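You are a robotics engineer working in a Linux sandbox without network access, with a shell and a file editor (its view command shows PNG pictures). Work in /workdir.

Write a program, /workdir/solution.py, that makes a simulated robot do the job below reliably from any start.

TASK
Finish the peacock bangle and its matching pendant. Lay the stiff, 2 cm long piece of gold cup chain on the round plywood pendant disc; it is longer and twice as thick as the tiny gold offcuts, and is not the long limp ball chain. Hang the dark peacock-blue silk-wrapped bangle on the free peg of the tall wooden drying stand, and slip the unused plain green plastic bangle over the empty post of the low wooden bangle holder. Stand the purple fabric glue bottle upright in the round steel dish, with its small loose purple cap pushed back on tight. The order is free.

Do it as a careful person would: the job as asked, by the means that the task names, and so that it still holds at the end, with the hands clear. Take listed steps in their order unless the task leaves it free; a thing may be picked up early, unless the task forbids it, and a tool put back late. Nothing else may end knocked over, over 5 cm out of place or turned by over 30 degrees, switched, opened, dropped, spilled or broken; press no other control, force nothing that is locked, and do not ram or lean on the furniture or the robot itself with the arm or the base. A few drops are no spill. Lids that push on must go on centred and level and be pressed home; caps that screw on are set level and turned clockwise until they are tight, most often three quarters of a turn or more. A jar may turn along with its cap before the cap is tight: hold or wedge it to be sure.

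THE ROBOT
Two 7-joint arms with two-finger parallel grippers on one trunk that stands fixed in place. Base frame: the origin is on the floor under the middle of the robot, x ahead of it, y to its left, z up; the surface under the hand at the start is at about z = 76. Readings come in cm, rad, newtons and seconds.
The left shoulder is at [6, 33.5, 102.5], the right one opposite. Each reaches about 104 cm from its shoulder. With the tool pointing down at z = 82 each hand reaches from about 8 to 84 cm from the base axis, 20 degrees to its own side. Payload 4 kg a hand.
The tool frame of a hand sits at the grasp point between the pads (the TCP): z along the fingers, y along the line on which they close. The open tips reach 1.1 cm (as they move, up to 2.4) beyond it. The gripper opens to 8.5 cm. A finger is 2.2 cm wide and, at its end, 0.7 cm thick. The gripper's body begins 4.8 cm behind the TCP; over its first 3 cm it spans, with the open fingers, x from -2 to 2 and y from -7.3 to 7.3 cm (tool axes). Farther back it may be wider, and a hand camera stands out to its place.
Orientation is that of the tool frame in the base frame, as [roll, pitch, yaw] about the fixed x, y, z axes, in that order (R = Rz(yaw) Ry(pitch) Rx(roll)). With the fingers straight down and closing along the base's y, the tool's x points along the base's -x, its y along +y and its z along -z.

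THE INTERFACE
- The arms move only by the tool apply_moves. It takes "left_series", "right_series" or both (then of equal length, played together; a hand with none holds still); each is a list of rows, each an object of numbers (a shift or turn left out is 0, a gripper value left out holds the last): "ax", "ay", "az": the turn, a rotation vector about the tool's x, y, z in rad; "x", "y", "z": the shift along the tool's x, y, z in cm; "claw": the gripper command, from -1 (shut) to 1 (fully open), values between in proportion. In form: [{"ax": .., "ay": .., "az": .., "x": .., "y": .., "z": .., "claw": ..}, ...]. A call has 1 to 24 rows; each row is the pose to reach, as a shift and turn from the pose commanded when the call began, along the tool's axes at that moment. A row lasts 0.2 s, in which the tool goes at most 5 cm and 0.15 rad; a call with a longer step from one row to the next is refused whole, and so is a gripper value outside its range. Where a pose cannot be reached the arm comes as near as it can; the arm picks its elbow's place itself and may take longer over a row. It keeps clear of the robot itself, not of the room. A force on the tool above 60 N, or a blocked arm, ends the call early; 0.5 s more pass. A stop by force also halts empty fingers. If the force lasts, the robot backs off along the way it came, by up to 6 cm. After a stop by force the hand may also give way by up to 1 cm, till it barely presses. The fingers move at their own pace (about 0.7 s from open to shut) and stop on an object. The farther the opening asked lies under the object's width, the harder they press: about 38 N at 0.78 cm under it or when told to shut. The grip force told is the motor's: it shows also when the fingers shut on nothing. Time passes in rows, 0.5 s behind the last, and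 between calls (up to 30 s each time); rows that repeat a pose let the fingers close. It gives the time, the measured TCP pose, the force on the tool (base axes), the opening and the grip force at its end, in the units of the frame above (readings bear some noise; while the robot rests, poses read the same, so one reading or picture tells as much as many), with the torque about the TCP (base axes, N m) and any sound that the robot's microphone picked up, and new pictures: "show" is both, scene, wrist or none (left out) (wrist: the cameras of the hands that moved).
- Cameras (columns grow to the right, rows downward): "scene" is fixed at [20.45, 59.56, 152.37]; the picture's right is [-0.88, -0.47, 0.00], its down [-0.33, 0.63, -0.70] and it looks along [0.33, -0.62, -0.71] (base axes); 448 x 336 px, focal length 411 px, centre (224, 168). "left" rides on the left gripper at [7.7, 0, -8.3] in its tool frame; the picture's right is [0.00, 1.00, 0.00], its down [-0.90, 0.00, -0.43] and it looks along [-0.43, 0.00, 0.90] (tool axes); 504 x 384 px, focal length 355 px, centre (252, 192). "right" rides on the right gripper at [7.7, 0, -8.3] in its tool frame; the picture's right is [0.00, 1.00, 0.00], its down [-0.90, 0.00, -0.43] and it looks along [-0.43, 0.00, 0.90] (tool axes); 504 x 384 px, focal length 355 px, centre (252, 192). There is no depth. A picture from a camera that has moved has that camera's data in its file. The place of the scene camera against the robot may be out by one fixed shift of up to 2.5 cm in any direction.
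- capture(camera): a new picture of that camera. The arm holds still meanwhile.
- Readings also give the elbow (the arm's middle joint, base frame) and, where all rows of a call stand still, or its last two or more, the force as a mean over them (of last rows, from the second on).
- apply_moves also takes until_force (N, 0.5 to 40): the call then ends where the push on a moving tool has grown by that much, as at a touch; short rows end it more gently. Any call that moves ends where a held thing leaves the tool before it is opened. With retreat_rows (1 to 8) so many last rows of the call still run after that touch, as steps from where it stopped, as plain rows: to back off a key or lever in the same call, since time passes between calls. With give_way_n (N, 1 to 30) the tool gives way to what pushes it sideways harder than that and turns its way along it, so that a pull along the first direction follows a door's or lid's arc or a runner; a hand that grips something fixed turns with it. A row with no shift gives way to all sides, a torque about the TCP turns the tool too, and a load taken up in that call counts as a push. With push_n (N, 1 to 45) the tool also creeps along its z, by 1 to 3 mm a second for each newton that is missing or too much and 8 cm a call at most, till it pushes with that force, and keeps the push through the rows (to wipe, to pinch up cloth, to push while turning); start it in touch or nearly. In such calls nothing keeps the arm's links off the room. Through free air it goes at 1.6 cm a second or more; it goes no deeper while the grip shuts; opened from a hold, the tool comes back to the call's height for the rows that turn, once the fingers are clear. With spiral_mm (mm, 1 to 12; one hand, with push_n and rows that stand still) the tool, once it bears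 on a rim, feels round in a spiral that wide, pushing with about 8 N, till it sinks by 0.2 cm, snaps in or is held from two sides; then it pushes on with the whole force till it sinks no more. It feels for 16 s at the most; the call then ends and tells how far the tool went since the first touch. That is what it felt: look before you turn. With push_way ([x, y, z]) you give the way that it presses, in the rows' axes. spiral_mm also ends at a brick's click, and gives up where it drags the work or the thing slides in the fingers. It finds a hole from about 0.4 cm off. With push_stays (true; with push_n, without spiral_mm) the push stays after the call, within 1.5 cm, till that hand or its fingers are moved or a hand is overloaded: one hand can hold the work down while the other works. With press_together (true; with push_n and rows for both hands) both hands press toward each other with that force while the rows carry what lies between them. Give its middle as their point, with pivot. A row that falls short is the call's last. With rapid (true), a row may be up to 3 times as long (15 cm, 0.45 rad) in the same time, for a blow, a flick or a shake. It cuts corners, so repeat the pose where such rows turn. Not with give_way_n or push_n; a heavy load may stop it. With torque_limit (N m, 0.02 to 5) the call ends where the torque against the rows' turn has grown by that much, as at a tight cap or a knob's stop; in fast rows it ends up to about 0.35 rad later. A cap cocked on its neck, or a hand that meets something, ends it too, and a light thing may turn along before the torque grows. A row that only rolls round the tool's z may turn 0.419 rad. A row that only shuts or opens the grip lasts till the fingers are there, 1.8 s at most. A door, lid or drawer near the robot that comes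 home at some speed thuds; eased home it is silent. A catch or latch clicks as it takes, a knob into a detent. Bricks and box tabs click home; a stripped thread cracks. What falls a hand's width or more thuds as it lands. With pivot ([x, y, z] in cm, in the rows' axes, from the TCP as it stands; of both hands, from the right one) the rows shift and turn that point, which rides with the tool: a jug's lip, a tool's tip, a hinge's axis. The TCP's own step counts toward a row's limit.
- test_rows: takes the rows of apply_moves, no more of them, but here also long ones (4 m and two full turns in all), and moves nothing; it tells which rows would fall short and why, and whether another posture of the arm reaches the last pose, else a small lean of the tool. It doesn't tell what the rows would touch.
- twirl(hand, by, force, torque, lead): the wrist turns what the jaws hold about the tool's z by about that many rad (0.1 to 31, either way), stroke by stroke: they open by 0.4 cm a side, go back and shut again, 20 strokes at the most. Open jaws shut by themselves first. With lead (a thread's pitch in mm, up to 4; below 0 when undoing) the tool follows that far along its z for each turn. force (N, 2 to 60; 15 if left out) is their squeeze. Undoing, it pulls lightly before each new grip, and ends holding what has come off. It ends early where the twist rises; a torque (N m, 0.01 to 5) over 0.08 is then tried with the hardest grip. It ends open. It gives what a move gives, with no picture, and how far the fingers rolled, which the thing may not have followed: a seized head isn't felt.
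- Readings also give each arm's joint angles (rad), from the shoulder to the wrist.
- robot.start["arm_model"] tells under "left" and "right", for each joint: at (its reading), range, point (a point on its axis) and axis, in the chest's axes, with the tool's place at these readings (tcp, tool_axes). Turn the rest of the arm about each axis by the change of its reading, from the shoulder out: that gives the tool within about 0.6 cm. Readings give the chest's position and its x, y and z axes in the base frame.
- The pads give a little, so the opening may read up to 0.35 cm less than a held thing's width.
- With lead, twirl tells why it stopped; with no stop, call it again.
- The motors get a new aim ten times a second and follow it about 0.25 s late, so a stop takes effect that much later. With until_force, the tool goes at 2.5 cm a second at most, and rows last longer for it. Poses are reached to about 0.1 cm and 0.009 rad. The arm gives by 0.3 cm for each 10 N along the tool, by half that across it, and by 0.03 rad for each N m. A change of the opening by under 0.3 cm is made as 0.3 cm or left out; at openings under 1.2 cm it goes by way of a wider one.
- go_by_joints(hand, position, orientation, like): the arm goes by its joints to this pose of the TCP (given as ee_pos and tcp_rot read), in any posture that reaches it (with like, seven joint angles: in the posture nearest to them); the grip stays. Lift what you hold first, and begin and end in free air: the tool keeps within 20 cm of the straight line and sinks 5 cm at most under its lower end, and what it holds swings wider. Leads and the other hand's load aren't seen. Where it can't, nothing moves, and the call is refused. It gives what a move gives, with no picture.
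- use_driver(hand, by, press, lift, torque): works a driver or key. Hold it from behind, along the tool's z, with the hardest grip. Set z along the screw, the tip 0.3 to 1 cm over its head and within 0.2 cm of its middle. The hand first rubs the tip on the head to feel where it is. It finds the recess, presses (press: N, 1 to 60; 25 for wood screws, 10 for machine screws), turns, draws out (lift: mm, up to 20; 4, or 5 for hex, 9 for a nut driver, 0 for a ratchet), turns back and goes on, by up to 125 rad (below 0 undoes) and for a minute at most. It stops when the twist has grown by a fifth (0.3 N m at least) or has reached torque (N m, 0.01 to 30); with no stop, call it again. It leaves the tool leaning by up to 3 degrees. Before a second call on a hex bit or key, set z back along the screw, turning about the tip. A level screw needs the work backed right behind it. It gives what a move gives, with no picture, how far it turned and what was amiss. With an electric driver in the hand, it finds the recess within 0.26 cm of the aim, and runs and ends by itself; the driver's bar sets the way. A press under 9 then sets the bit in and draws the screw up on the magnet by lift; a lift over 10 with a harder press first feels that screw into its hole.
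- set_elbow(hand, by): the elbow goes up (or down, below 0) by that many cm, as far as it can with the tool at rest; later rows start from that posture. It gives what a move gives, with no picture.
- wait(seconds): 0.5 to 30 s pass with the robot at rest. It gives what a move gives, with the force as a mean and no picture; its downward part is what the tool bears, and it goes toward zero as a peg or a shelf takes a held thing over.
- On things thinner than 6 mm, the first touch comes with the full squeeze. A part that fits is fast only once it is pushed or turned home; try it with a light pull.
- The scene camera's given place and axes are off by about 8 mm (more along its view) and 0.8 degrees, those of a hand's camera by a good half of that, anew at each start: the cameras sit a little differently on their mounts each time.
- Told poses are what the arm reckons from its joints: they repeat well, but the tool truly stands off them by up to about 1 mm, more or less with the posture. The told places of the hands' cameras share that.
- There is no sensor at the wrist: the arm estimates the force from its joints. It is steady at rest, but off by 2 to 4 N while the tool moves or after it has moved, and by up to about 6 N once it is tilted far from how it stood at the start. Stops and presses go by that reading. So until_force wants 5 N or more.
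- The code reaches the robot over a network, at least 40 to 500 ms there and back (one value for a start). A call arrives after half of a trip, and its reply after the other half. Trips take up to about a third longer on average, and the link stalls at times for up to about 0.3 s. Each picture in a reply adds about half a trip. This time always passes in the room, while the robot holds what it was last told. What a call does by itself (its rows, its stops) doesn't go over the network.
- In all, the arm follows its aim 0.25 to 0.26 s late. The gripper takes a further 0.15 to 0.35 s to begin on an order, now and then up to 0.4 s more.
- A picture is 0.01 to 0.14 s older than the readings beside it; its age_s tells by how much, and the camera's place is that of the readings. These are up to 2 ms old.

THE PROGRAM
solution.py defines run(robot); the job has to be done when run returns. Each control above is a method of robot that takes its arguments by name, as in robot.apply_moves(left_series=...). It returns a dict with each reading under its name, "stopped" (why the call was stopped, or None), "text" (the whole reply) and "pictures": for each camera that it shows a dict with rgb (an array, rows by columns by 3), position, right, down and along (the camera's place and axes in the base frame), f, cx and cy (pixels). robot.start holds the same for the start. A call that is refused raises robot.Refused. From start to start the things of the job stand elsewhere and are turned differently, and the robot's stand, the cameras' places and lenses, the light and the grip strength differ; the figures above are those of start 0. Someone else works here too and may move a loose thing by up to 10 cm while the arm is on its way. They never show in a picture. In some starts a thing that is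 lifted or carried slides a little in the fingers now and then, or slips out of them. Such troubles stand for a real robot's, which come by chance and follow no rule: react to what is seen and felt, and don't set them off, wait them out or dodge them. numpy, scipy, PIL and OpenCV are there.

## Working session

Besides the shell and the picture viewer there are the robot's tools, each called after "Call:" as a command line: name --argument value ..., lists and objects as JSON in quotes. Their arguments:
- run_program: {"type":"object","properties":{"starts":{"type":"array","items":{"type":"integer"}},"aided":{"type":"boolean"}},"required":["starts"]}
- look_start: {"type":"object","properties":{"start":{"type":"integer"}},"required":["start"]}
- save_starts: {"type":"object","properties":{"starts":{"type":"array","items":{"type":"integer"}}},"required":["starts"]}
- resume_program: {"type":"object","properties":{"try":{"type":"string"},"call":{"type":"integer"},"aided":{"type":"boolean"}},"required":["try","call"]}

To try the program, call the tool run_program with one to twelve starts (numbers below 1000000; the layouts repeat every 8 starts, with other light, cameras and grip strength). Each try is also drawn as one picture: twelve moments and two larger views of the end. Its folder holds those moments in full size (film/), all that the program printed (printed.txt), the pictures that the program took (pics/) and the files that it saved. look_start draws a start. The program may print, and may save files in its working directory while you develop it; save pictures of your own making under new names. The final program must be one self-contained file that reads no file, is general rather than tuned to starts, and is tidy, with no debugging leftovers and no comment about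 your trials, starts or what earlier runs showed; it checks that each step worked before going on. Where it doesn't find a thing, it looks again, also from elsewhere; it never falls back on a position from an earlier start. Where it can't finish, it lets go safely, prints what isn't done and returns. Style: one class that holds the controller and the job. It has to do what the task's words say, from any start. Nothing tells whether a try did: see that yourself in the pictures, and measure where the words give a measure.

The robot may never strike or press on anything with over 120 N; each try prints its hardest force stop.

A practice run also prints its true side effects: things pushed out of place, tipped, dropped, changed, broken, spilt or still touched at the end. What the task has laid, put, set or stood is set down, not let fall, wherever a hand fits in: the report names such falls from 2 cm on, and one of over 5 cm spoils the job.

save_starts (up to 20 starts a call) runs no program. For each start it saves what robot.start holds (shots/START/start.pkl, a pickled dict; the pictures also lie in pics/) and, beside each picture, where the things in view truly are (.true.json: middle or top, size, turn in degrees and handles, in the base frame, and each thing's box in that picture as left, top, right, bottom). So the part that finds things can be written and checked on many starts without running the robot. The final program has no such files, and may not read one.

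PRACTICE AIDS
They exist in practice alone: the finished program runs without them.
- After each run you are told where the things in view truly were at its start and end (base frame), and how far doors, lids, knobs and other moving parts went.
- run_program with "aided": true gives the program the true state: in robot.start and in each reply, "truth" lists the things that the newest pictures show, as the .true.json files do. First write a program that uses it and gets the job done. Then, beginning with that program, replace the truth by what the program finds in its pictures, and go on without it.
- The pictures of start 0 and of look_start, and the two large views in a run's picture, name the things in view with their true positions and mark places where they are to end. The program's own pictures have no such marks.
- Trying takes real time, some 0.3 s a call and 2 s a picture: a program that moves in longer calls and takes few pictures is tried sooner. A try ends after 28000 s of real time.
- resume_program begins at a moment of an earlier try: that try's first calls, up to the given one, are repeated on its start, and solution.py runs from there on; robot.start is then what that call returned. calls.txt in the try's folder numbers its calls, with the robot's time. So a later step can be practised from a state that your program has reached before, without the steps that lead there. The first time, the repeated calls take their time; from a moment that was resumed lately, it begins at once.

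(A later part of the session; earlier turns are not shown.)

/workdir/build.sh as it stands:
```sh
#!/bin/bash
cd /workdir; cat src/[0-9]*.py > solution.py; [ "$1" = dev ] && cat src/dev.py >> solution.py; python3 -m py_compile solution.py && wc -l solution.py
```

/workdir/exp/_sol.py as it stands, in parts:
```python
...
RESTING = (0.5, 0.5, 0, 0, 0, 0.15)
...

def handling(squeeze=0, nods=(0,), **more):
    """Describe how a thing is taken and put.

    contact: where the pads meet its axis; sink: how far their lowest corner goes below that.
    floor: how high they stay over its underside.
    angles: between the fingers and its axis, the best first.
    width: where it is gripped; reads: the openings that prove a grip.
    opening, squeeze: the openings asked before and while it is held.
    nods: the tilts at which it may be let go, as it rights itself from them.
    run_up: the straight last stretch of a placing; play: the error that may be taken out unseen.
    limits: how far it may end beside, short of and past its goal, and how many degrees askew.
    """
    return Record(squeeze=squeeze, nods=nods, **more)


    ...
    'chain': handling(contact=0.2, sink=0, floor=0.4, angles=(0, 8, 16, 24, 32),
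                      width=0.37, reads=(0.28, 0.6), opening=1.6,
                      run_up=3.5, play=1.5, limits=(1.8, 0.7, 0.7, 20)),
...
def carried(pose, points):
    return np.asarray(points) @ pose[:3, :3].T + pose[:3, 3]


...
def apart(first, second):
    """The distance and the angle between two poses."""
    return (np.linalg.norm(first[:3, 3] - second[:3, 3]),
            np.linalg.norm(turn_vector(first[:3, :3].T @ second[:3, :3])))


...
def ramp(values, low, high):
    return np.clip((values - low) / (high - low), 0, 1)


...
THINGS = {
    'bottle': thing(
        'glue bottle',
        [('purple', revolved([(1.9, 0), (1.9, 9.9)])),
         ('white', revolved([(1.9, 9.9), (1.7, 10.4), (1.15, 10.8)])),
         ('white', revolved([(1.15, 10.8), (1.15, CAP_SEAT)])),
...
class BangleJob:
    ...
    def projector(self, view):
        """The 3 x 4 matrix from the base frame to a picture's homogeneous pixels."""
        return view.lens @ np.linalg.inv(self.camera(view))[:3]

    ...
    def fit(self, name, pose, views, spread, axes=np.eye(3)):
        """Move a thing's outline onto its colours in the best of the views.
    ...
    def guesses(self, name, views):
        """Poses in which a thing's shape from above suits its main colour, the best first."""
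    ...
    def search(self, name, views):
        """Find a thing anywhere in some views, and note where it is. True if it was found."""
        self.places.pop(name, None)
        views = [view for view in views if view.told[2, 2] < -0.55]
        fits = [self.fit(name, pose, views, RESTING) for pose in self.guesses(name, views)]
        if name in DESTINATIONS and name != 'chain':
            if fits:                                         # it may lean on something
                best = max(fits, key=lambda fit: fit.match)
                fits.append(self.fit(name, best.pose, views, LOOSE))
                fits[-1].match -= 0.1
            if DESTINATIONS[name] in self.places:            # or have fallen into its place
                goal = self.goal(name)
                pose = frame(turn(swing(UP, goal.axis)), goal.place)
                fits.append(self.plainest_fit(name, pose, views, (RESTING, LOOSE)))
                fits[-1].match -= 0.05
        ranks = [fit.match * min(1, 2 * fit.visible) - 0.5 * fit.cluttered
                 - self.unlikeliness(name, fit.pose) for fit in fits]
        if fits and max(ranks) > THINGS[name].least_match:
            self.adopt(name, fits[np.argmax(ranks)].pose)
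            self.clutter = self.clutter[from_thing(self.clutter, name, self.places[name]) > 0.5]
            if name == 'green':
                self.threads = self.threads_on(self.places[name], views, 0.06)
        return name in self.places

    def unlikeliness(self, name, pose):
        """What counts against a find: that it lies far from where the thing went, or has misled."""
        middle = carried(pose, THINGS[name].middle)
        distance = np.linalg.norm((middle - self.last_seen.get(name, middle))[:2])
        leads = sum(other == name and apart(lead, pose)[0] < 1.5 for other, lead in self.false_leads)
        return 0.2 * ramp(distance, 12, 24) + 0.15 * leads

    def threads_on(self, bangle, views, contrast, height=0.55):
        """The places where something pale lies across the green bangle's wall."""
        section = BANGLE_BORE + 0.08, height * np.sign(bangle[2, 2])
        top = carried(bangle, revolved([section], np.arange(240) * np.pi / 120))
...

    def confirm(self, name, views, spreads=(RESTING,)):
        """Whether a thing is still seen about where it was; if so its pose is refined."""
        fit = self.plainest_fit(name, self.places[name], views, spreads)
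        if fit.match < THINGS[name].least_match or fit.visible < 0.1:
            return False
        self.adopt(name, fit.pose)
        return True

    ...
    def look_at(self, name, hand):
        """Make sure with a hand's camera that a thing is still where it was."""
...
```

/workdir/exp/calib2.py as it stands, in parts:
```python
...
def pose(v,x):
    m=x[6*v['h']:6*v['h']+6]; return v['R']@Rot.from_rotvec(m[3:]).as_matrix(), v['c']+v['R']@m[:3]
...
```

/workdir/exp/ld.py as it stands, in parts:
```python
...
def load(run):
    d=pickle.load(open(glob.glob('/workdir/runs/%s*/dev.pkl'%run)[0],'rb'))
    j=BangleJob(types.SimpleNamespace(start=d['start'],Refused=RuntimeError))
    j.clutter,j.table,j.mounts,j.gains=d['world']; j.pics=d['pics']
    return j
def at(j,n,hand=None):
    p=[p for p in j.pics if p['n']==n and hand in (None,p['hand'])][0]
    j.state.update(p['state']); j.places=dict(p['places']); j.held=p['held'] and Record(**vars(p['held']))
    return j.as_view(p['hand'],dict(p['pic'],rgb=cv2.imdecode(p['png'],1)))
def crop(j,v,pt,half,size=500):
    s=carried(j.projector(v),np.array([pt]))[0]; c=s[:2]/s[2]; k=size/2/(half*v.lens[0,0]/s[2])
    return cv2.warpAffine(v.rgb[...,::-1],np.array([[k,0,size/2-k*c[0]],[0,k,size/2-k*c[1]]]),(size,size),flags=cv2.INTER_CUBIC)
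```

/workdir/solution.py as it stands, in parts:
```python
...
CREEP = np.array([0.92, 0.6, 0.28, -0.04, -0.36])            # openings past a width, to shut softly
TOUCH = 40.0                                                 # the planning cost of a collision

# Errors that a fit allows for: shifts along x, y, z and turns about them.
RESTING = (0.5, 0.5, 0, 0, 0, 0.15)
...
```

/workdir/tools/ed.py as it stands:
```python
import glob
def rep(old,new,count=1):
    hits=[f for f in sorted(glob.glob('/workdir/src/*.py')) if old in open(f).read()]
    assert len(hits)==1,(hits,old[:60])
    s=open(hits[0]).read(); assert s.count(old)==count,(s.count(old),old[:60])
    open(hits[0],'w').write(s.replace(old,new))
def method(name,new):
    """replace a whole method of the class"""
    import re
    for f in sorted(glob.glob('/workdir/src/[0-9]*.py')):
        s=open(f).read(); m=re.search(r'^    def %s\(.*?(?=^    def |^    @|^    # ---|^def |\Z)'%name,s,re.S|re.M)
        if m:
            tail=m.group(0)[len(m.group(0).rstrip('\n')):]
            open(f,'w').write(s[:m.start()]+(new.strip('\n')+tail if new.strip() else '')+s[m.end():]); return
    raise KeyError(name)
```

```bash
cd /workdir; cat src/6_job.py src/dev.py; cat exp/ld.py exp/d2.py
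```

```text
    # --------------------------------------------------------------------------------- looking

    def face(self, hand, target, distance, wishes):
        """Point a hand's camera at a target, if it can get there. Returns whether it did."""
        tool = self.vantage(hand, target, distance, wishes)
        try:
            if tool is not None:
                self.travel(hand, tool)
        except self.robot.Refused:
            return False
        return tool is not None

    def look_round(self, target, distance, count):
        """Pictures of a point from above, slanting from several sides, by a free hand."""
        hand = OTHER[self.held.hand] if self.held else min(
            HANDS, key=lambda h: np.linalg.norm(self.arms[h].shoulder - target))
        if not self.held:
            self.park(OTHER[hand])
        self.set_opening(hand, FULL_OPENING)
        ahead = np.arctan2(*(target - self.arms[hand].shoulder)[1::-1])
        return [self.capture(hand) for side in (-1.1, 1.1, np.pi)[:count]
                if self.face(hand, target, distance, [leaning(ahead + side, 25 * DEGREE)[:, 2]])]

    def loose_things(self):
        """The things that are neither in the hand nor put in their place."""
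        return [name for name in THINGS if not (self.held and name == self.held.name)
                and not (name in DESTINATIONS and self.is_done(name))]

    def survey(self):
        """Picture the whole table, each time from other places, and find all things on it."""
        first = not self.calibrated
        views = [self.as_view(hand, self.robot.start['pictures'][hand]) for hand in HANDS if first]
        for hand in HANDS:
            self.park(hand)
        for hand in HANDS:
            self.set_opening(hand, FULL_OPENING)
            for x, y, z, heading, tilt in SURVEY + self.random.uniform(-5, 5, 5) * (not first):
                axes = leaning(SIDE[hand] * heading * DEGREE, tilt * DEGREE)
                eye = [x, SIDE[hand] * y, z + self.table - TABLE_HEIGHT]
                self.travel(hand, self.within_reach(hand, frame(axes, eye - axes @ CAMERA_PLACE)))
                views.append(self.capture(hand))
            self.park(hand)
        if first:
            self.calibrate(views)
            self.calibrated = True
        for name in self.loose_things():
            if name not in self.places or not self.confirm(name, views):
                self.search(name, views)
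        self.map_clutter(views)

    def lose(self, name):
        """Note that a thing is no longer where it was believed to be."""
        self.last_seen[name] = carried(self.known()[name], THINGS[name].middle)
        self.places.pop(name, None)
        if self.held and self.held.name == name:
            self.held = None

    def find(self, name):
        """Look for a thing round the place where it was last, and then all over the table."""
        if name not in self.places and name in self.last_seen:
            views = self.look_round(np.append(self.last_seen[name][:2], self.table + 4), 38, 3)
            others = [other for other in self.loose_things() if other in self.places]
            for missing in [name] + [other for other in others if not self.review(other, views)]:
                self.search(missing, views)
        if name not in self.places and not self.held and self.spare_surveys:
            self.spare_surveys -= 1
            self.survey()
        if name not in self.places:
            raise Setback(f'the {THINGS[name].title} is not to be found')

    def review(self, name, views, visible=0.6):
        """Where views show a thing's place well, refine its pose. False if it has gone."""
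        fit = self.fit(name, self.places[name], views, RESTING)
        if fit.visible > visible and fit.match < THINGS[name].least_match:
            self.lose(name)
        elif fit.visible > visible:
            self.adopt(name, fit.pose)
        return name in self.places

    def measure_grip(self, views):
        """See how the held thing sits in the fingers."""
        name, tool = self.held.name, self.tool(self.held.hand)
        if not self.feels_held():
            raise Setback('it is not in the fingers')
        if name == 'chain':                                  # the pads hide it
            return
        squash = np.diag([1, self.squash(), 1, 1])
        fit = self.plainest_fit(name, tool @ self.held.grip @ squash, views,
                                (SLID, SLID_AND_TURNED), tool[:3, :3])
        if fit.match > 0.3:
            self.held.grip = np.linalg.inv(tool) @ fit.pose @ np.linalg.inv(squash)

    # ----------------------------------------------------------------------------------- steps

    def pick(self, name, plan):
        """Take a thing, making sure by eye that it is there, first from afar and then close by."""
        hand, rule = plan.hand, HANDLING[name]
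        in_thing = np.linalg.inv(self.places[name]) @ plan.grasp
        self.park(OTHER[hand])
        if self.is_wound(hand):
            self.park(hand)
        self.set_opening(hand, rule.opening)
        self.travel(hand, drawn_back(plan.grasp, STAND_OFF))
        self.look_at(name, hand)
        grasp = self.places[name] @ in_thing
        self.way_out = hand, [self.tool(hand)]
        self.move(hand, [drawn_back(grasp, 5)])
        if self.feel(hand, grasp, force=10, stride=0.5) > 0.4:
            self.failed.append(plan)
            raise Setback('the fingers met something')
        self.look_at(name, hand)
        self.move(hand, [self.places[name] @ in_thing])
        if name == 'chain':                                  # it is pinched right on its ground
            self.feel(hand, shifted(self.tool(hand), -UP), stride=0.2)
        gently = name == 'green' and not self.snags          # after a snag a jolt may free the thread
        self.set_opening(hand, *(rule.width + CREEP if gently else ()), rule.squeeze)
        self.held = Record(name=name, hand=hand, grip=self.grip_of(name, self.tool(hand)), tries=0)
        del self.places[name]
        if not (self.feels_held() and rule.reads[0] < self.opening(hand) < rule.reads[1]):
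            self.failed.append(plan)
            self.release()
            self.lose(name)
            raise Setback('the fingers did not close on it')
        self.way_out = None

    def lift(self):
        """Raise the held thing a little; the green bangle must leave behind what lay across it."""
        name, hand = self.held.name, self.held.hand
        raised = self.within_reach(hand, shifted(self.tool(hand), CARRY_HEIGHT * UP), 72.9)
        if name == 'green' and len(self.threads):
            self.shed_threads()
        self.move(hand, [raised], stride=1.5)
        if name == 'green' and self.snags < 3:
            views = [self.capture(hand)]
            self.measure_grip(views)
            if len(self.threads_on(self.known()[name], views, 0.45, height=0.2)):
                self.snags += 1
                self.set_down()
                raise Setback('a thread hangs on it')

    def shed_threads(self):
        """Tip the bangle just over its place, so that the threads on it slide off and stay there."""
        hand, spot = self.held.hand, self.threads.mean(axis=0)
        level, points = self.tool(hand), self.obstacles()
        in_tool = carried(np.linalg.inv(level), spot)
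        boxes, stations = hand_boxes(self.opening(hand)), []
        for angle in np.linspace(0, 84 * DEGREE - np.arccos(-level[2, 2]), 6):
            axes = level[:3, :3] @ turn(LEFT * np.copysign(angle, level[2, 0]))
            poses = [frame(axes, spot + rise * UP - axes @ in_tool)
                     for rise in np.arange(0.5, 8, 0.5)]
            costs = [0.2 * i + self.crowding(hand, pose, boxes, points, laden=True)
                     for i, pose in enumerate(poses)]
            if min(costs) >= TOUCH:
                break
            stations.append(poses[np.argmin(costs)])
        self.follow(hand, stations, stride=0.7)
        self.call('wait', seconds=2)
        self.move(hand, stations[:0:-1] + [shifted(level, 2 * UP)], stride=1)

    def look_at(self, name, hand):
        """Make sure with a hand's camera that a thing is still where it was."""
        before, view = self.places[name], self.capture(hand)
        if not self.confirm(name, [view]):
            self.false_leads.append((name, before))
            self.lose(name)
            raise Setback('it is not where it was')
        if name == 'green' and not len(self.threads):
            self.threads = self.threads_on(self.places[name], [view], 0.25)
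        middles = [carried(pose, THINGS[name].middle) for pose in (before, self.places[name])]
        if np.linalg.norm(middles[1] - middles[0]) > 1:
            raise Setback('it has moved')

    def watch(self, goal):
        """Bring the free hand to where it sees the run-up to a goal from beside the holding one."""
        name, hand = self.held.name, OTHER[self.held.hand]
        target = carried(self.known()[name], THINGS[name].middle) - 0.4 * goal.stations[0]
        across = np.cross(self.tool(self.held.hand)[:3, 2] + 0.01 * AHEAD, UP)
        across *= 0.87 / np.linalg.norm(across)
        self.set_opening(hand, FULL_OPENING)
        self.face(hand, target, max(22, 1.1 * THINGS[DESTINATIONS[name]].size),
                  [across - 0.5 * UP, -across - 0.5 * UP])

    def eyes(self, name):
        """Pictures of the held thing; where it takes care, the free hand watches too."""
        hands = HANDS if name in WATCHED else [self.held.hand]
        return [self.capture(hand) for hand in hands]

    def line_up(self, name):
        """Bring the held thing to the start of its run-up. Returns the tool's pose at the goal."""
        hand, destination = self.held.hand, DESTINATIONS[name]
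        in_sight = False
        for _ in range(8):
            self.find(destination)
            goal = self.goal(name)
            tool = self.best_placing(name, hand, self.held.grip, goal, self.obstacles(),
                                     self.tool(hand) if in_sight else None).tool
            if tool is None or not self.is_due(name):
                self.set_aside()
                raise Setback('it cannot be put in its place like this')
            start = shifted(tool, goal.stations[0])
            distance, angle = apart(self.tool(hand), start)
            if in_sight and distance < 3 and angle < 0.4:
                self.move(hand, [start])
                if distance < HANDLING[name].play and angle < 0.15:
                    return tool
            else:
                self.park(OTHER[hand])
                self.travel(hand, start)
                if name in WATCHED:
                    self.watch(goal)
            views = self.eyes(name)
            self.measure_grip(views)
            in_sight = self.confirm(destination, views)
            if not in_sight:
                self.lose(destination)
        raise Setback('it could not be lined up')

    def bring_in(self, name, tool, goal):
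        """Move the held thing along its run-up until it rests."""
        hand = self.held.hand
        near = shifted(tool, goal.stations[-1])
        start = self.tool(hand)
        self.way_out = hand, [start]
        if self.feel(hand, near, force=8, stride=0.5) > 0.4:
            raise Setback('it met something on its way in')
        self.way_out = hand, [near, start]
        beyond = BANGLE_BORE * (self.squash() - 1) if name in BANGLES else 1    # these aren't felt
        self.feel(hand, shifted(tool, -beyond * UP), stride=0.2)

    def press_cap(self):
        """Push the cap down the nozzle bit by bit, keeping it in line, until it has snapped on."""
        hand, way = self.held.hand, self.goal('cap').way
        start, pushed, drift = self.tool(hand)[:3, 3], np.zeros(3), np.zeros(3)
        for _ in range(14):
            step = 0.2 * way - drift + (drift @ way) * way
            self.follow(hand, [shifted(self.tool(hand), step)])
            pushed, drift = pushed + step, self.tool(hand)[:3, 3] - start
            if -way @ self.state[hand + '_ft_force'] > (15 if self.capped else 25):
                break
        self.follow(hand, [shifted(self.tool(hand), drift - pushed)])       # the wrist unbends
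        if not self.capped:
            raise Setback('it did not snap on')

    def release(self):
        """Let go and draw the hand back."""
        name, hand = self.held.name, self.held.hand
        self.places[name] = self.known()[name]
        self.held = None
        self.set_opening(hand, HANDLING[name].opening)
        self.way_out = hand, [self.within_reach(hand, drawn_back(self.tool(hand), STAND_OFF), 72.9)]
        self.move(*self.way_out, stride=2)
        self.way_out = None

    def put(self, name):
        """Put the held thing in its place, let go and see where it has ended."""
        hand, destination = self.held.hand, DESTINATIONS[name]
        self.bring_in(name, self.line_up(name), self.goal(name))
        views = self.eyes(name)
        if not self.review(destination, views, 0.15):
            raise Setback(f'the {THINGS[destination].title} has gone')
        if name != 'cap':                                    # too little of the cap shows now
            self.measure_grip(views)
        if not self.at_goal(name):
            raise Setback('it is not over its place')
        if name == 'cap':
            self.press_cap()
        self.release()
        self.call('wait', seconds=1)
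        views = [self.capture(h) for h in (HANDS if name in WATCHED else [hand])]
        self.places[name] = self.settled(name)
        spreads = (RESTING, LOOSE) if name == 'bottle' else (RESTING,)      # only it can stay aslant
        if name == 'cap':
            self.capped = self.review(name, views, 0.3)
            self.places.pop(name, None)                      # from now on it goes with the bottle
        elif not self.confirm(name, views, spreads):
            self.lose(name)

    def set_aside(self):
        """Set the held thing down on a free spot of the table."""
        name, hand = self.held.name, self.held.hand
        goal = self.free_spot(name)
        tool = self.best_placing(name, hand, self.held.grip, goal, self.obstacles()).tool
        if tool is None:
            raise Setback('there is no place to set it down')
        self.park(OTHER[hand])
        self.travel(hand, shifted(tool, goal.stations[0]))
        self.set_down()

    def set_down(self):
        """Lower the held thing until it rests, and let go."""
        name, hand = self.held.name, self.held.hand
        underside = self.load(self.tool(hand))[:, 2].min()
        self.feel(hand, shifted(self.tool(hand), (self.table - underside - 0.6) * UP))
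        self.release()
        self.lose(name)

    def recover(self):
        """Back off after a setback, and find out whether the load is still in the fingers."""
        self.call('wait', seconds=1)
        if self.held and self.held.name == 'cap' and self.capped:
            self.release()
            self.lose('cap')
        if self.held and not self.feels_held():
            self.lose(self.held.name)
        if self.way_out:
            (hand, stations), self.way_out = self.way_out, None
            self.follow(hand, stations, stride=1.5)

    def is_done(self, name):
        return self.capped if name == 'cap' else name in self.places and self.at_goal(name)

    def is_due(self, name):
        return not self.is_done(name) and (name != 'cap' or self.is_done('bottle'))

    def advance(self, name):
        """Take a thing from wherever it is to its place, or first to where that is possible."""
        if not self.held:
            self.find(DESTINATIONS[name])
            self.find(name)
            if not self.is_due(name):
                return
            plan = self.plan(name, self.goal(name))
            direct = plan is not None
            plan = plan or self.plan(name, self.free_spot(name))
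            if plan is None:
                points = carried(self.places[name], THINGS[name].points)
                self.clutter = np.concatenate([self.clutter, points])
                self.false_leads.append((name, self.places[name]))
                self.lose(name)
                raise Setback('no hand can get at it')
            self.pick(name, plan)
            self.lift()
            if not direct:
                self.set_aside()
                return
        self.held.tries += 1
        if self.held.tries > 3:                              # it is taken with a fresh grip
            self.set_aside()
        else:
            self.put(name)

    def inspect(self, name):
        """Look again at a thing that was put earlier."""
        views = self.look_round(carried(self.places[name], THINGS[name].middle), 30, 1)
        self.review(name, views)

    def attempt(self, title, step, *arguments):
        """Run a step, and back off if it meets with a setback. Returns whether it went through."""
        try:
            step(*arguments)
            return True
        except (Setback, self.robot.Refused) as trouble:
            print(f'{title}: {trouble}')
        if step != self.recover:
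            self.attempt('backing off', self.recover)
        return False

    def work(self):
        any(self.attempt('survey', self.survey) for _ in range(3))
        for _ in range(3):
            self.false_leads, self.spare_surveys = [], 2
            for name in DESTINATIONS:
                for _ in range(7):
                    if self.is_due(name):
                        self.attempt(THINGS[name].title, self.advance, name)
                for step in (self.set_aside, self.set_aside, self.set_down):
                    if self.held:
                        self.attempt('letting go', step)
            for name in filter(self.is_done, EXPOSED):
                self.attempt('inspection', self.inspect, name)
            if all(map(self.is_done, DESTINATIONS)):
                break
        for hand in HANDS:
            any(self.attempt('parking', self.park, hand) for _ in range(2))
        undone = [THINGS[name].title for name in DESTINATIONS if not self.is_done(name)]
        print('Not done: ' + ', '.join(undone) if undone else 'The job is done.')


def run(robot):
    BangleJob(robot).work()


# ------------------------------------------------------------------ development wrapper (not shipped)
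import pickle, time, traceback, os


class Dev(BangleJob):
    def __init__(self, robot):
        self.out = open('log.txt', 'w', buffering=1); self.n = 0; self.nfit = 0; self.depth = 0; self.quiet = 0; self.pics = []
        os.makedirs('fits', exist_ok=True)
        super().__init__(robot)

    def note(self, *a):
        print('%3d %5.0f' % (self.n, self.state.get('time_s', 0)), *a, file=self.out)

    def call(self, control, **kw):
        self.n += 1
        try:
            r = super().call(control, **kw)
        except self.robot.Refused as e:
            self.note('REFUSED', control, e); raise
        h = 'left' if 'left_series' in kw else 'right' if 'right_series' in kw else kw.get('hand')
        txt = [l for l in r['text'].split('\n') if any(k in l for k in ('heard', 'reach', 'short', 'stop', 'block', 'left the', 'slip'))]
        if control == 'test_rows':
            if 'fall short' in r['text']: self.note('TEST', h, r['text'][:330].replace('\n', ' '))
        elif h:
            T = self.tool(h); z = T[:3, 2]; rows = kw.get(h + '_series', [])
            opts = {k: v for k, v in kw.items() if k in ('until_force', 'push_n')}
            self.note('  .' if control == 'apply_moves' else control, h[0], len(rows), opts or '', T[:3, 3].round(2), 'hd%.0f t%.0f%s' % (np.degrees(np.arctan2(z[1], z[0])), np.degrees(np.arccos(-z[2])), 'f' * int(T[2, 0] < -0.02)),
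                      'w%.2f g%.1f' % (self.state[h + '_opening'], self.state[h + '_grasp_force']), 'F', np.round(self.state[h + '_ft_force']).astype(int), 'q', np.round(self.state[h + '_joint angles'], 1), 'e%.0f' % self.state[h + '_elbow'][2], 'STOP ' + str(r['stopped']) if r['stopped'] else '', ' | '.join(t for t in txt if 'stop' not in t)[:200])
        elif txt: self.note(control, txt)
        return r

    def as_view(self, hand, picture):
        v = super().as_view(hand, picture); v.n = self.n
        self.pics.append(dict(n=self.n, hand=hand, pic={k: a for k, a in picture.items() if k != 'rgb'}, png=cv2.imencode('.png', picture['rgb'])[1],
                              state={k: a for k, a in self.state.items() if k not in ('pictures', 'text', 'arm_model', 'truth')}, places=dict(self.places), held=self.held and Record(**vars(self.held))))
        return v

    def search(self, name, views):
        self.quiet += 1; ok = super().search(name, views); self.quiet -= 1
        if ok:
            f = self.fit(name, self.places[name], views, (0,) * 6)
        else: self.note('SEARCH', name, 'not found')
        return ok

    def fit(self, name, pose, views, spread, axes=np.eye(3)):
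        f = super().fit(name, pose, views, spread, axes)
        if not self.quiet:
            m = THINGS[name].middle; d = (carried(f.pose, m) - carried(pose, m)) @ axes
            ang = np.degrees(np.arccos(np.clip(f.pose[:3, 2] @ pose[:3, 2] / np.linalg.norm(pose[:3, 2]) / np.linalg.norm(f.pose[:3, 2]), -1, 1)))
            self.note('FIT', name, 'slid' if spread is SLID else 'turned' if spread is SLID_AND_TURNED else '', carried(f.pose, m).round(2), 'ax', f.pose[:3, 2 if THINGS[name].round_when_upright else 0].round(2), 'd', d.round(2), '%.0fdeg m%.2f v%.2f c%.2f' % (ang, f.match, f.visible, f.cluttered))
            if len(views) <= 3:
                for v in views:
                    im = v.rgb[..., ::-1].copy()
                    for P, col in ((pose, (0, 0, 255)), (f.pose, (0, 255, 255))):
                        c = self.cover(v, [carried(P, p) for _, p in THINGS[name].parts]).astype(np.uint8)
                        cv2.drawContours(im, cv2.findContours(c, cv2.RETR_LIST, cv2.CHAIN_APPROX_NONE)[0], -1, col, 1)
                    cv2.imwrite('fits/%03d_%s_%s.jpg' % (v.n, name, v.hand[0]), im)
        return f

    def calibrate(self, views):
        super().calibrate(views); self.note('CAL table %.2f' % self.table)

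    def plan(self, name, goal):
        p = super().plan(name, goal); self.note('PLAN', name, p and (p.hand, round(p.cost, 1))); return p

    def attempt(self, title, step, *a):
        if step == self.recover: return super().attempt(title, step, *a)
        def logged(*b):
            try: step(*b)
            except Exception as e:
                self.note('SETBACK', title, e); raise
        return super().attempt(title, logged, *a)


for _m in ('pick', 'lift', 'put', 'release', 'set_aside', 'survey', 'look_round', 'bring_in', 'inspect', 'shed_threads', 'press_cap'):
    def _wrap(self, *a, _m=_m, **k):
        self.note('==', _m, a[0] if a and isinstance(a[0], str) else ''); return getattr(BangleJob, _m)(self, *a, **k)
    if hasattr(BangleJob, _m): setattr(Dev, _m, _wrap)


def run(robot):
    np.set_printoptions(precision=2, suppress=True, linewidth=200)
    job = Dev(robot)
    try:
        job.work()
    finally:
        job.note('END cpu %.0f' % time.process_time())
        pickle.dump(dict(pics=job.pics, start=robot.start, world=(job.clutter, job.table, job.mounts, job.gains), edge=job.table_edge), open('dev.pkl', 'wb'))
from off import *
def load(run):
    d=pickle.load(open(glob.glob('/workdir/runs/%s*/dev.pkl'%run)[0],'rb'))
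    j=BangleJob(types.SimpleNamespace(start=d['start'],Refused=RuntimeError))
    j.clutter,j.table,j.mounts,j.gains=d['world']; j.pics=d['pics']
    return j
def at(j,n,hand=None):
    p=[p for p in j.pics if p['n']==n and hand in (None,p['hand'])][0]
    j.state.update(p['state']); j.places=dict(p['places']); j.held=p['held'] and Record(**vars(p['held']))
    return j.as_view(p['hand'],dict(p['pic'],rgb=cv2.imdecode(p['png'],1)))
def crop(j,v,pt,half,size=500):
    s=carried(j.projector(v),np.array([pt]))[0]; c=s[:2]/s[2]; k=size/2/(half*v.lens[0,0]/s[2])
    return cv2.warpAffine(v.rgb[...,::-1],np.array([[k,0,size/2-k*c[0]],[0,k,size/2-k*c[1]]]),(size,size),flags=cv2.INTER_CUBIC)
from ld import *
import re
ims=[]
for run in ('030_start38','036_start46','036_start40','036_start43','036_start44','036_start47'):
    j=load(run); vs=[at(j,p['n'],p['hand']) for p in j.pics[:18]]; at(j,j.pics[18]['n'])
    if run=='030_start38':
        for v in vs:
            s=carried(j.projector(v),np.array([[96,54,76.2]]))[0]
            if 0<s[0]/s[2]<504 and 0<s[1]/s[2]<384 and len(ims)<3: ims.append(crop(j,v,[96,54,76.2],8,400))
    log=open(glob.glob('../runs/%s/log.txt'%run)[0]).read()
    o=run
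    for n in [int(a) for a in re.findall(r'^\s*(\d+)\s+\d+ FIT peacock  \[[^\]]* 76\.\d+ *\]',log,re.M)][:2]:
        v=at(j,n); j.places.pop('chain',None); res=[]
        for g in j.guesses('chain',[v])[::2]:
            f=j.fit('chain',g,[v],RESTING); res.append((round(f.match,2),round(f.cluttered,2),f.pose[:2,3].round(0)))
        o+=' | '+str(sorted(res,key=lambda r:-r[0])[:2])
    print(o)
cv2.imwrite('../view/a.png',np.hstack(ims))
```

```bash
cd /workdir; ./build.sh dev; cd exp; cat > d2.py <<'E'
from ld import *
import re
ims=[]
for run in ('030_start38','036_start46','036_start40','036_start43','036_start44','036_start47'):
    j=load(run); vs=[at(j,p['n'],p['hand']) for p in j.pics[:18]]; at(j,j.pics[18]['n'])
    if run=='030_start38':
        for v in vs:
            s=carried(j.projector(v),np.array([[96,54,76.2]]))[0]
            if 0<s[0]/s[2]<504 and 0<s[1]/s[2]<384 and len(ims)<3: ims.append(crop(j,v,[96,54,76.2],8,400))
        cv2.imwrite('../view/a.png',np.hstack(ims))
    log=open(glob.glob('../runs/%s/log.txt'%run)[0]).read()
    o=run; have={p['n'] for p in j.pics}
    for n in [int(a) for a in re.findall(r'^\s*(\d+)\s+\d+ FIT peacock  \[[^\]]* 76\.\d+ *\]',log,re.M) if int(a) in have and int(a)>j.pics[18]['n']][:2]:
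        v=at(j,n); j.places.pop('chain',None); res=[]
        for g in j.guesses('chain',[v])[::2]:
            f=j.fit('chain',g,[v],RESTING); res.append((round(float(f.match),2),round(float(f.cluttered),2),f.pose[:2,3].round(0).tolist()))
        o+=' | '+str(sorted(res,key=lambda r:-r[0])[:2])
    print(o)
E
timeout 500 python3 d2.py; ls -la ../view/a.png
```

```text
1667 solution.py
030_start38 | [(0.47, 0.13, [80.0, 5.0]), (0.47, 0.14, [80.0, 5.0])] | [(0.15, 0.13, [79.0, 4.0]), (0.12, 0.13, [79.0, 4.0])]
036_start46 | [(0.85, 0.0, [48.0, -6.0]), (0.84, 0.0, [48.0, -6.0])] | [(0.52, 0.14, [80.0, 5.0]), (0.52, 0.15, [80.0, 4.0])]
036_start40 | [(0.59, 1.0, [114.0, 28.0]), (0.59, 1.0, [113.0, 28.0])] | [(0.61, 0.19, [72.0, 10.0]), (0.52, 0.33, [74.0, 5.0])]
036_start43 | [(0.47, 0.14, [75.0, 10.0]), (0.47, 0.13, [75.0, 9.0])] | [(-0.05, 0.04, [71.0, 12.0]), (-0.12, 0.05, [71.0, 12.0])]
036_start44 | [(0.77, 0.0, [66.0, 6.0]), (0.76, 0.0, [66.0, 6.0])] | [(0.86, 0.0, [66.0, 5.0]), (0.85, 0.0, [66.0, 6.0])]
036_start47 | [(0.48, 0.12, [70.0, 10.0]), (0.48, 0.13, [70.0, 10.0])] | [(0.34, 0.04, [67.0, 11.0]), (0.33, 0.04, [67.0, 12.0])]
-rw-r--r-- 1 agent agent 223862 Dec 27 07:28 ../view/a.png
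```

View /workdir/view/a.png

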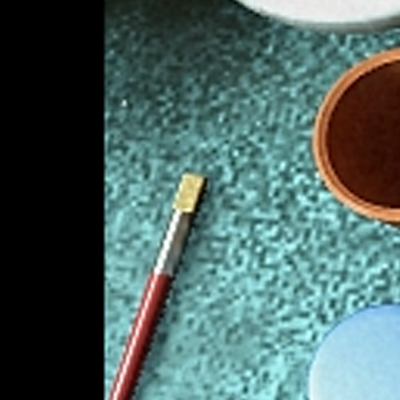

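```bash
cd /workdir; python3 - <<'E'
import re,glob
for f in sorted(glob.glob('runs/03[0-9]_*/log.txt')+glob.glob('runs/02[5-9]_*/log.txt')):
    L=open(f).read().split('\n'); mode=None; o=[]
    for l in L:
        m=re.search(r'== (\w+) ?(\w*)',l)
        if m: mode=m.group(1)
        m=re.search(r'FIT chain .*m(-?[\d.]+) v([\d.]+) c([\d.]+)',l)
        if m and mode=='pick': o.append('%s/%s'%(m.group(1),m.group(3)))
    print(f[5:16],' '.join(o))
E
```

```text
028_start25 
029_start31 
030_start32 0.89/0.00 0.87/0.01
030_start33 0.90/0.00 0.89/0.06
030_start34 0.81/0.00 0.75/0.00
030_start35 0.94/0.06 0.82/0.24
030_start36 0.94/0.00 0.70/0.04
030_start37 0.90/0.00 0.90/0.03
030_start38 0.88/0.00 0.86/0.00
030_start39 0.91/0.00 0.86/0.04
031_start36 
032_start27 
033_start36 
034_start36 
035_start39 
036_start40 0.88/0.00 0.83/0.02
036_start41 0.91/0.00 0.93/0.10 0.46/0.18 0.53/0.15 0.43/0.06 0.57/0.03 0.37/0.09 0.89/0.00 0.92/0.07 0.88/0.00 0.87/0.01 0.92/0.00 0.91/0.04 0.93/0.00 0.90/0.00 0.92/0.00 0.91/0.00 0.93/0.00 0.90/0.00 0.57/0.00 -0.10/0.18 0.65/0.00 -0.15/0.14 0.58/0.00 -0.16/0.15 0.69/0.00 0.15/0.00
036_start42 0.83/0.00 0.00/0.03 0.82/0.00 0.76/0.01 0.87/0.00 0.84/0.06
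036_start43 0.90/0.05 0.83/0.19
036_start44 0.90/0.00 0.65/0.07
036_start45 0.90/0.00 0.87/0.03
036_start46 0.87/0.00 0.87/0.01
036_start47 0.90/0.00 0.80/0.05
037_start40 0.90/0.00 0.85/0.00 0.87/0.00 0.83/0.00
037_start43 0.91/0.05 0.77/0.20
038_start40 0.88/0.00 0.81/0.01 0.90/0.00 0.00/0.00 0.86/0.00 0.83/0.02
038_start43 0.90/0.05 0.78/0.20
039_start43 
```

```bash
cd /workdir; cat > /tmp/e1.py <<'E'
import sys; sys.path.insert(0,'tools')
from ed import *
rep("def handling(squeeze=0, nods=(0,), **more):","def handling(squeeze=0, nods=(0,), convincing=0, **more):")
rep("""    nods: the tilts at which""","""    convincing: the match that tells it from its look-alikes in a close view.
    nods: the tilts at which""")
rep("return Record(squeeze=squeeze, nods=nods, **more)","return Record(squeeze=squeeze, nods=nods, convincing=convincing, **more)")
rep("width=0.37, reads=(0.28, 0.6), opening=1.6,","width=0.37, reads=(0.28, 0.6), opening=1.6, convincing=0.68,")
method('unlikeliness','''    def unlikeliness(self, name, pose):
        """What counts against a find: to be far from the last sight, out of reach or misleading."""
        middle = carried(pose, THINGS[name].middle)
        distance = np.linalg.norm((middle - self.last_seen.get(name, middle))[:2])
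        return (0.2 * ramp(distance, 12, 24) + 0.3 * ramp(np.hypot(*middle[:2]), 92, 104)
                + 0.15 * self.times_misled(name, pose))

    def times_misled(self, name, pose):
        return sum(other == name and apart(lead, pose)[0] < 1.5 for other, lead in self.false_leads)
''')
rep("def confirm(self, name, views, spreads=(RESTING,)):","def confirm(self, name, views, spreads=(RESTING,), least=0):")
rep("if fit.match < THINGS[name].least_match or fit.visible < 0.1:","if fit.match < max(least, THINGS[name].least_match) or fit.visible < 0.1:")
rep("def look_at(self, name, hand):","def look_at(self, name, hand, least=0):")
rep("if not self.confirm(name, [view]):","if not self.confirm(name, [view], least=least):")
rep("""        self.look_at(name, hand)
        grasp = self.places[name] @ in_thing""","""        seen_before = self.times_misled(name, self.places[name])
        self.look_at(name, hand, least=0 if seen_before else rule.convincing)
        grasp = self.places[name] @ in_thing""")
E
python3 /tmp/e1.py; ./build.sh dev; grep -n "least_match" src/*.py; cat tools/sum.sh
```

```text
1672 solution.py
src/1_head.py:225:                  colours=list(dict.fromkeys(colour for colour, _ in parts)), least_match=0.4,
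src/3_vision.py:299:        if fits and max(ranks) > THINGS[name].least_match:
src/3_vision.py:333:        if fit.match < max(least, THINGS[name].least_match) or fit.visible < 0.1:
src/6_job.py:74:        if fit.visible > visible and fit.match < THINGS[name].least_match:
#!/bin/bash
# sum.sh PREFIX : one line per try with picks, setbacks and odd events
for d in /workdir/runs/$1*/; do f=${d}log.txt
echo "$(basename $d): calls $(tail -1 $f | awk '{print $1}') picks: $(grep -o '== pick [a-z]*' $f | awk '{printf "%s ",substr($3,1,3)}')| rounds $(grep -c '== look_round' $f) surveys $(grep -c '== survey' $f) joints $(grep -c go_by_joints $f) $(grep CAL $f | awk '{print $5}')"
grep -h "SETBACK\|REFUSED\|SEARCH\|left the tool\|blocked\|thud\|crack" $f | sed 's/  */ /g; s/\[ /[/g; s/ q \[[^]]*\]//; s/; the commanded.*//' | cut -c1-150 | head -${N:-8} | sed 's/^/     /'
done
```

```bash
cd /workdir; sed -i 's/THINGS\[name\]\.least_match/LEAST_MATCH/; s/, least_match=0.4,/,/' src/*.py; python3 - <<'E'
import sys; sys.path.insert(0,'tools')
from ed import *
rep("TOUCH = 40.0                                                 # the planning cost of a collision\n","TOUCH = 40.0                                                 # the planning cost of a collision\nLEAST_MATCH = 0.4                                            # of an outline that counts as seen\n")
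E
./build.sh dev; python3 -m pyflakes solution.py 2>/dev/null | head
```

```text
1673 solution.py
```

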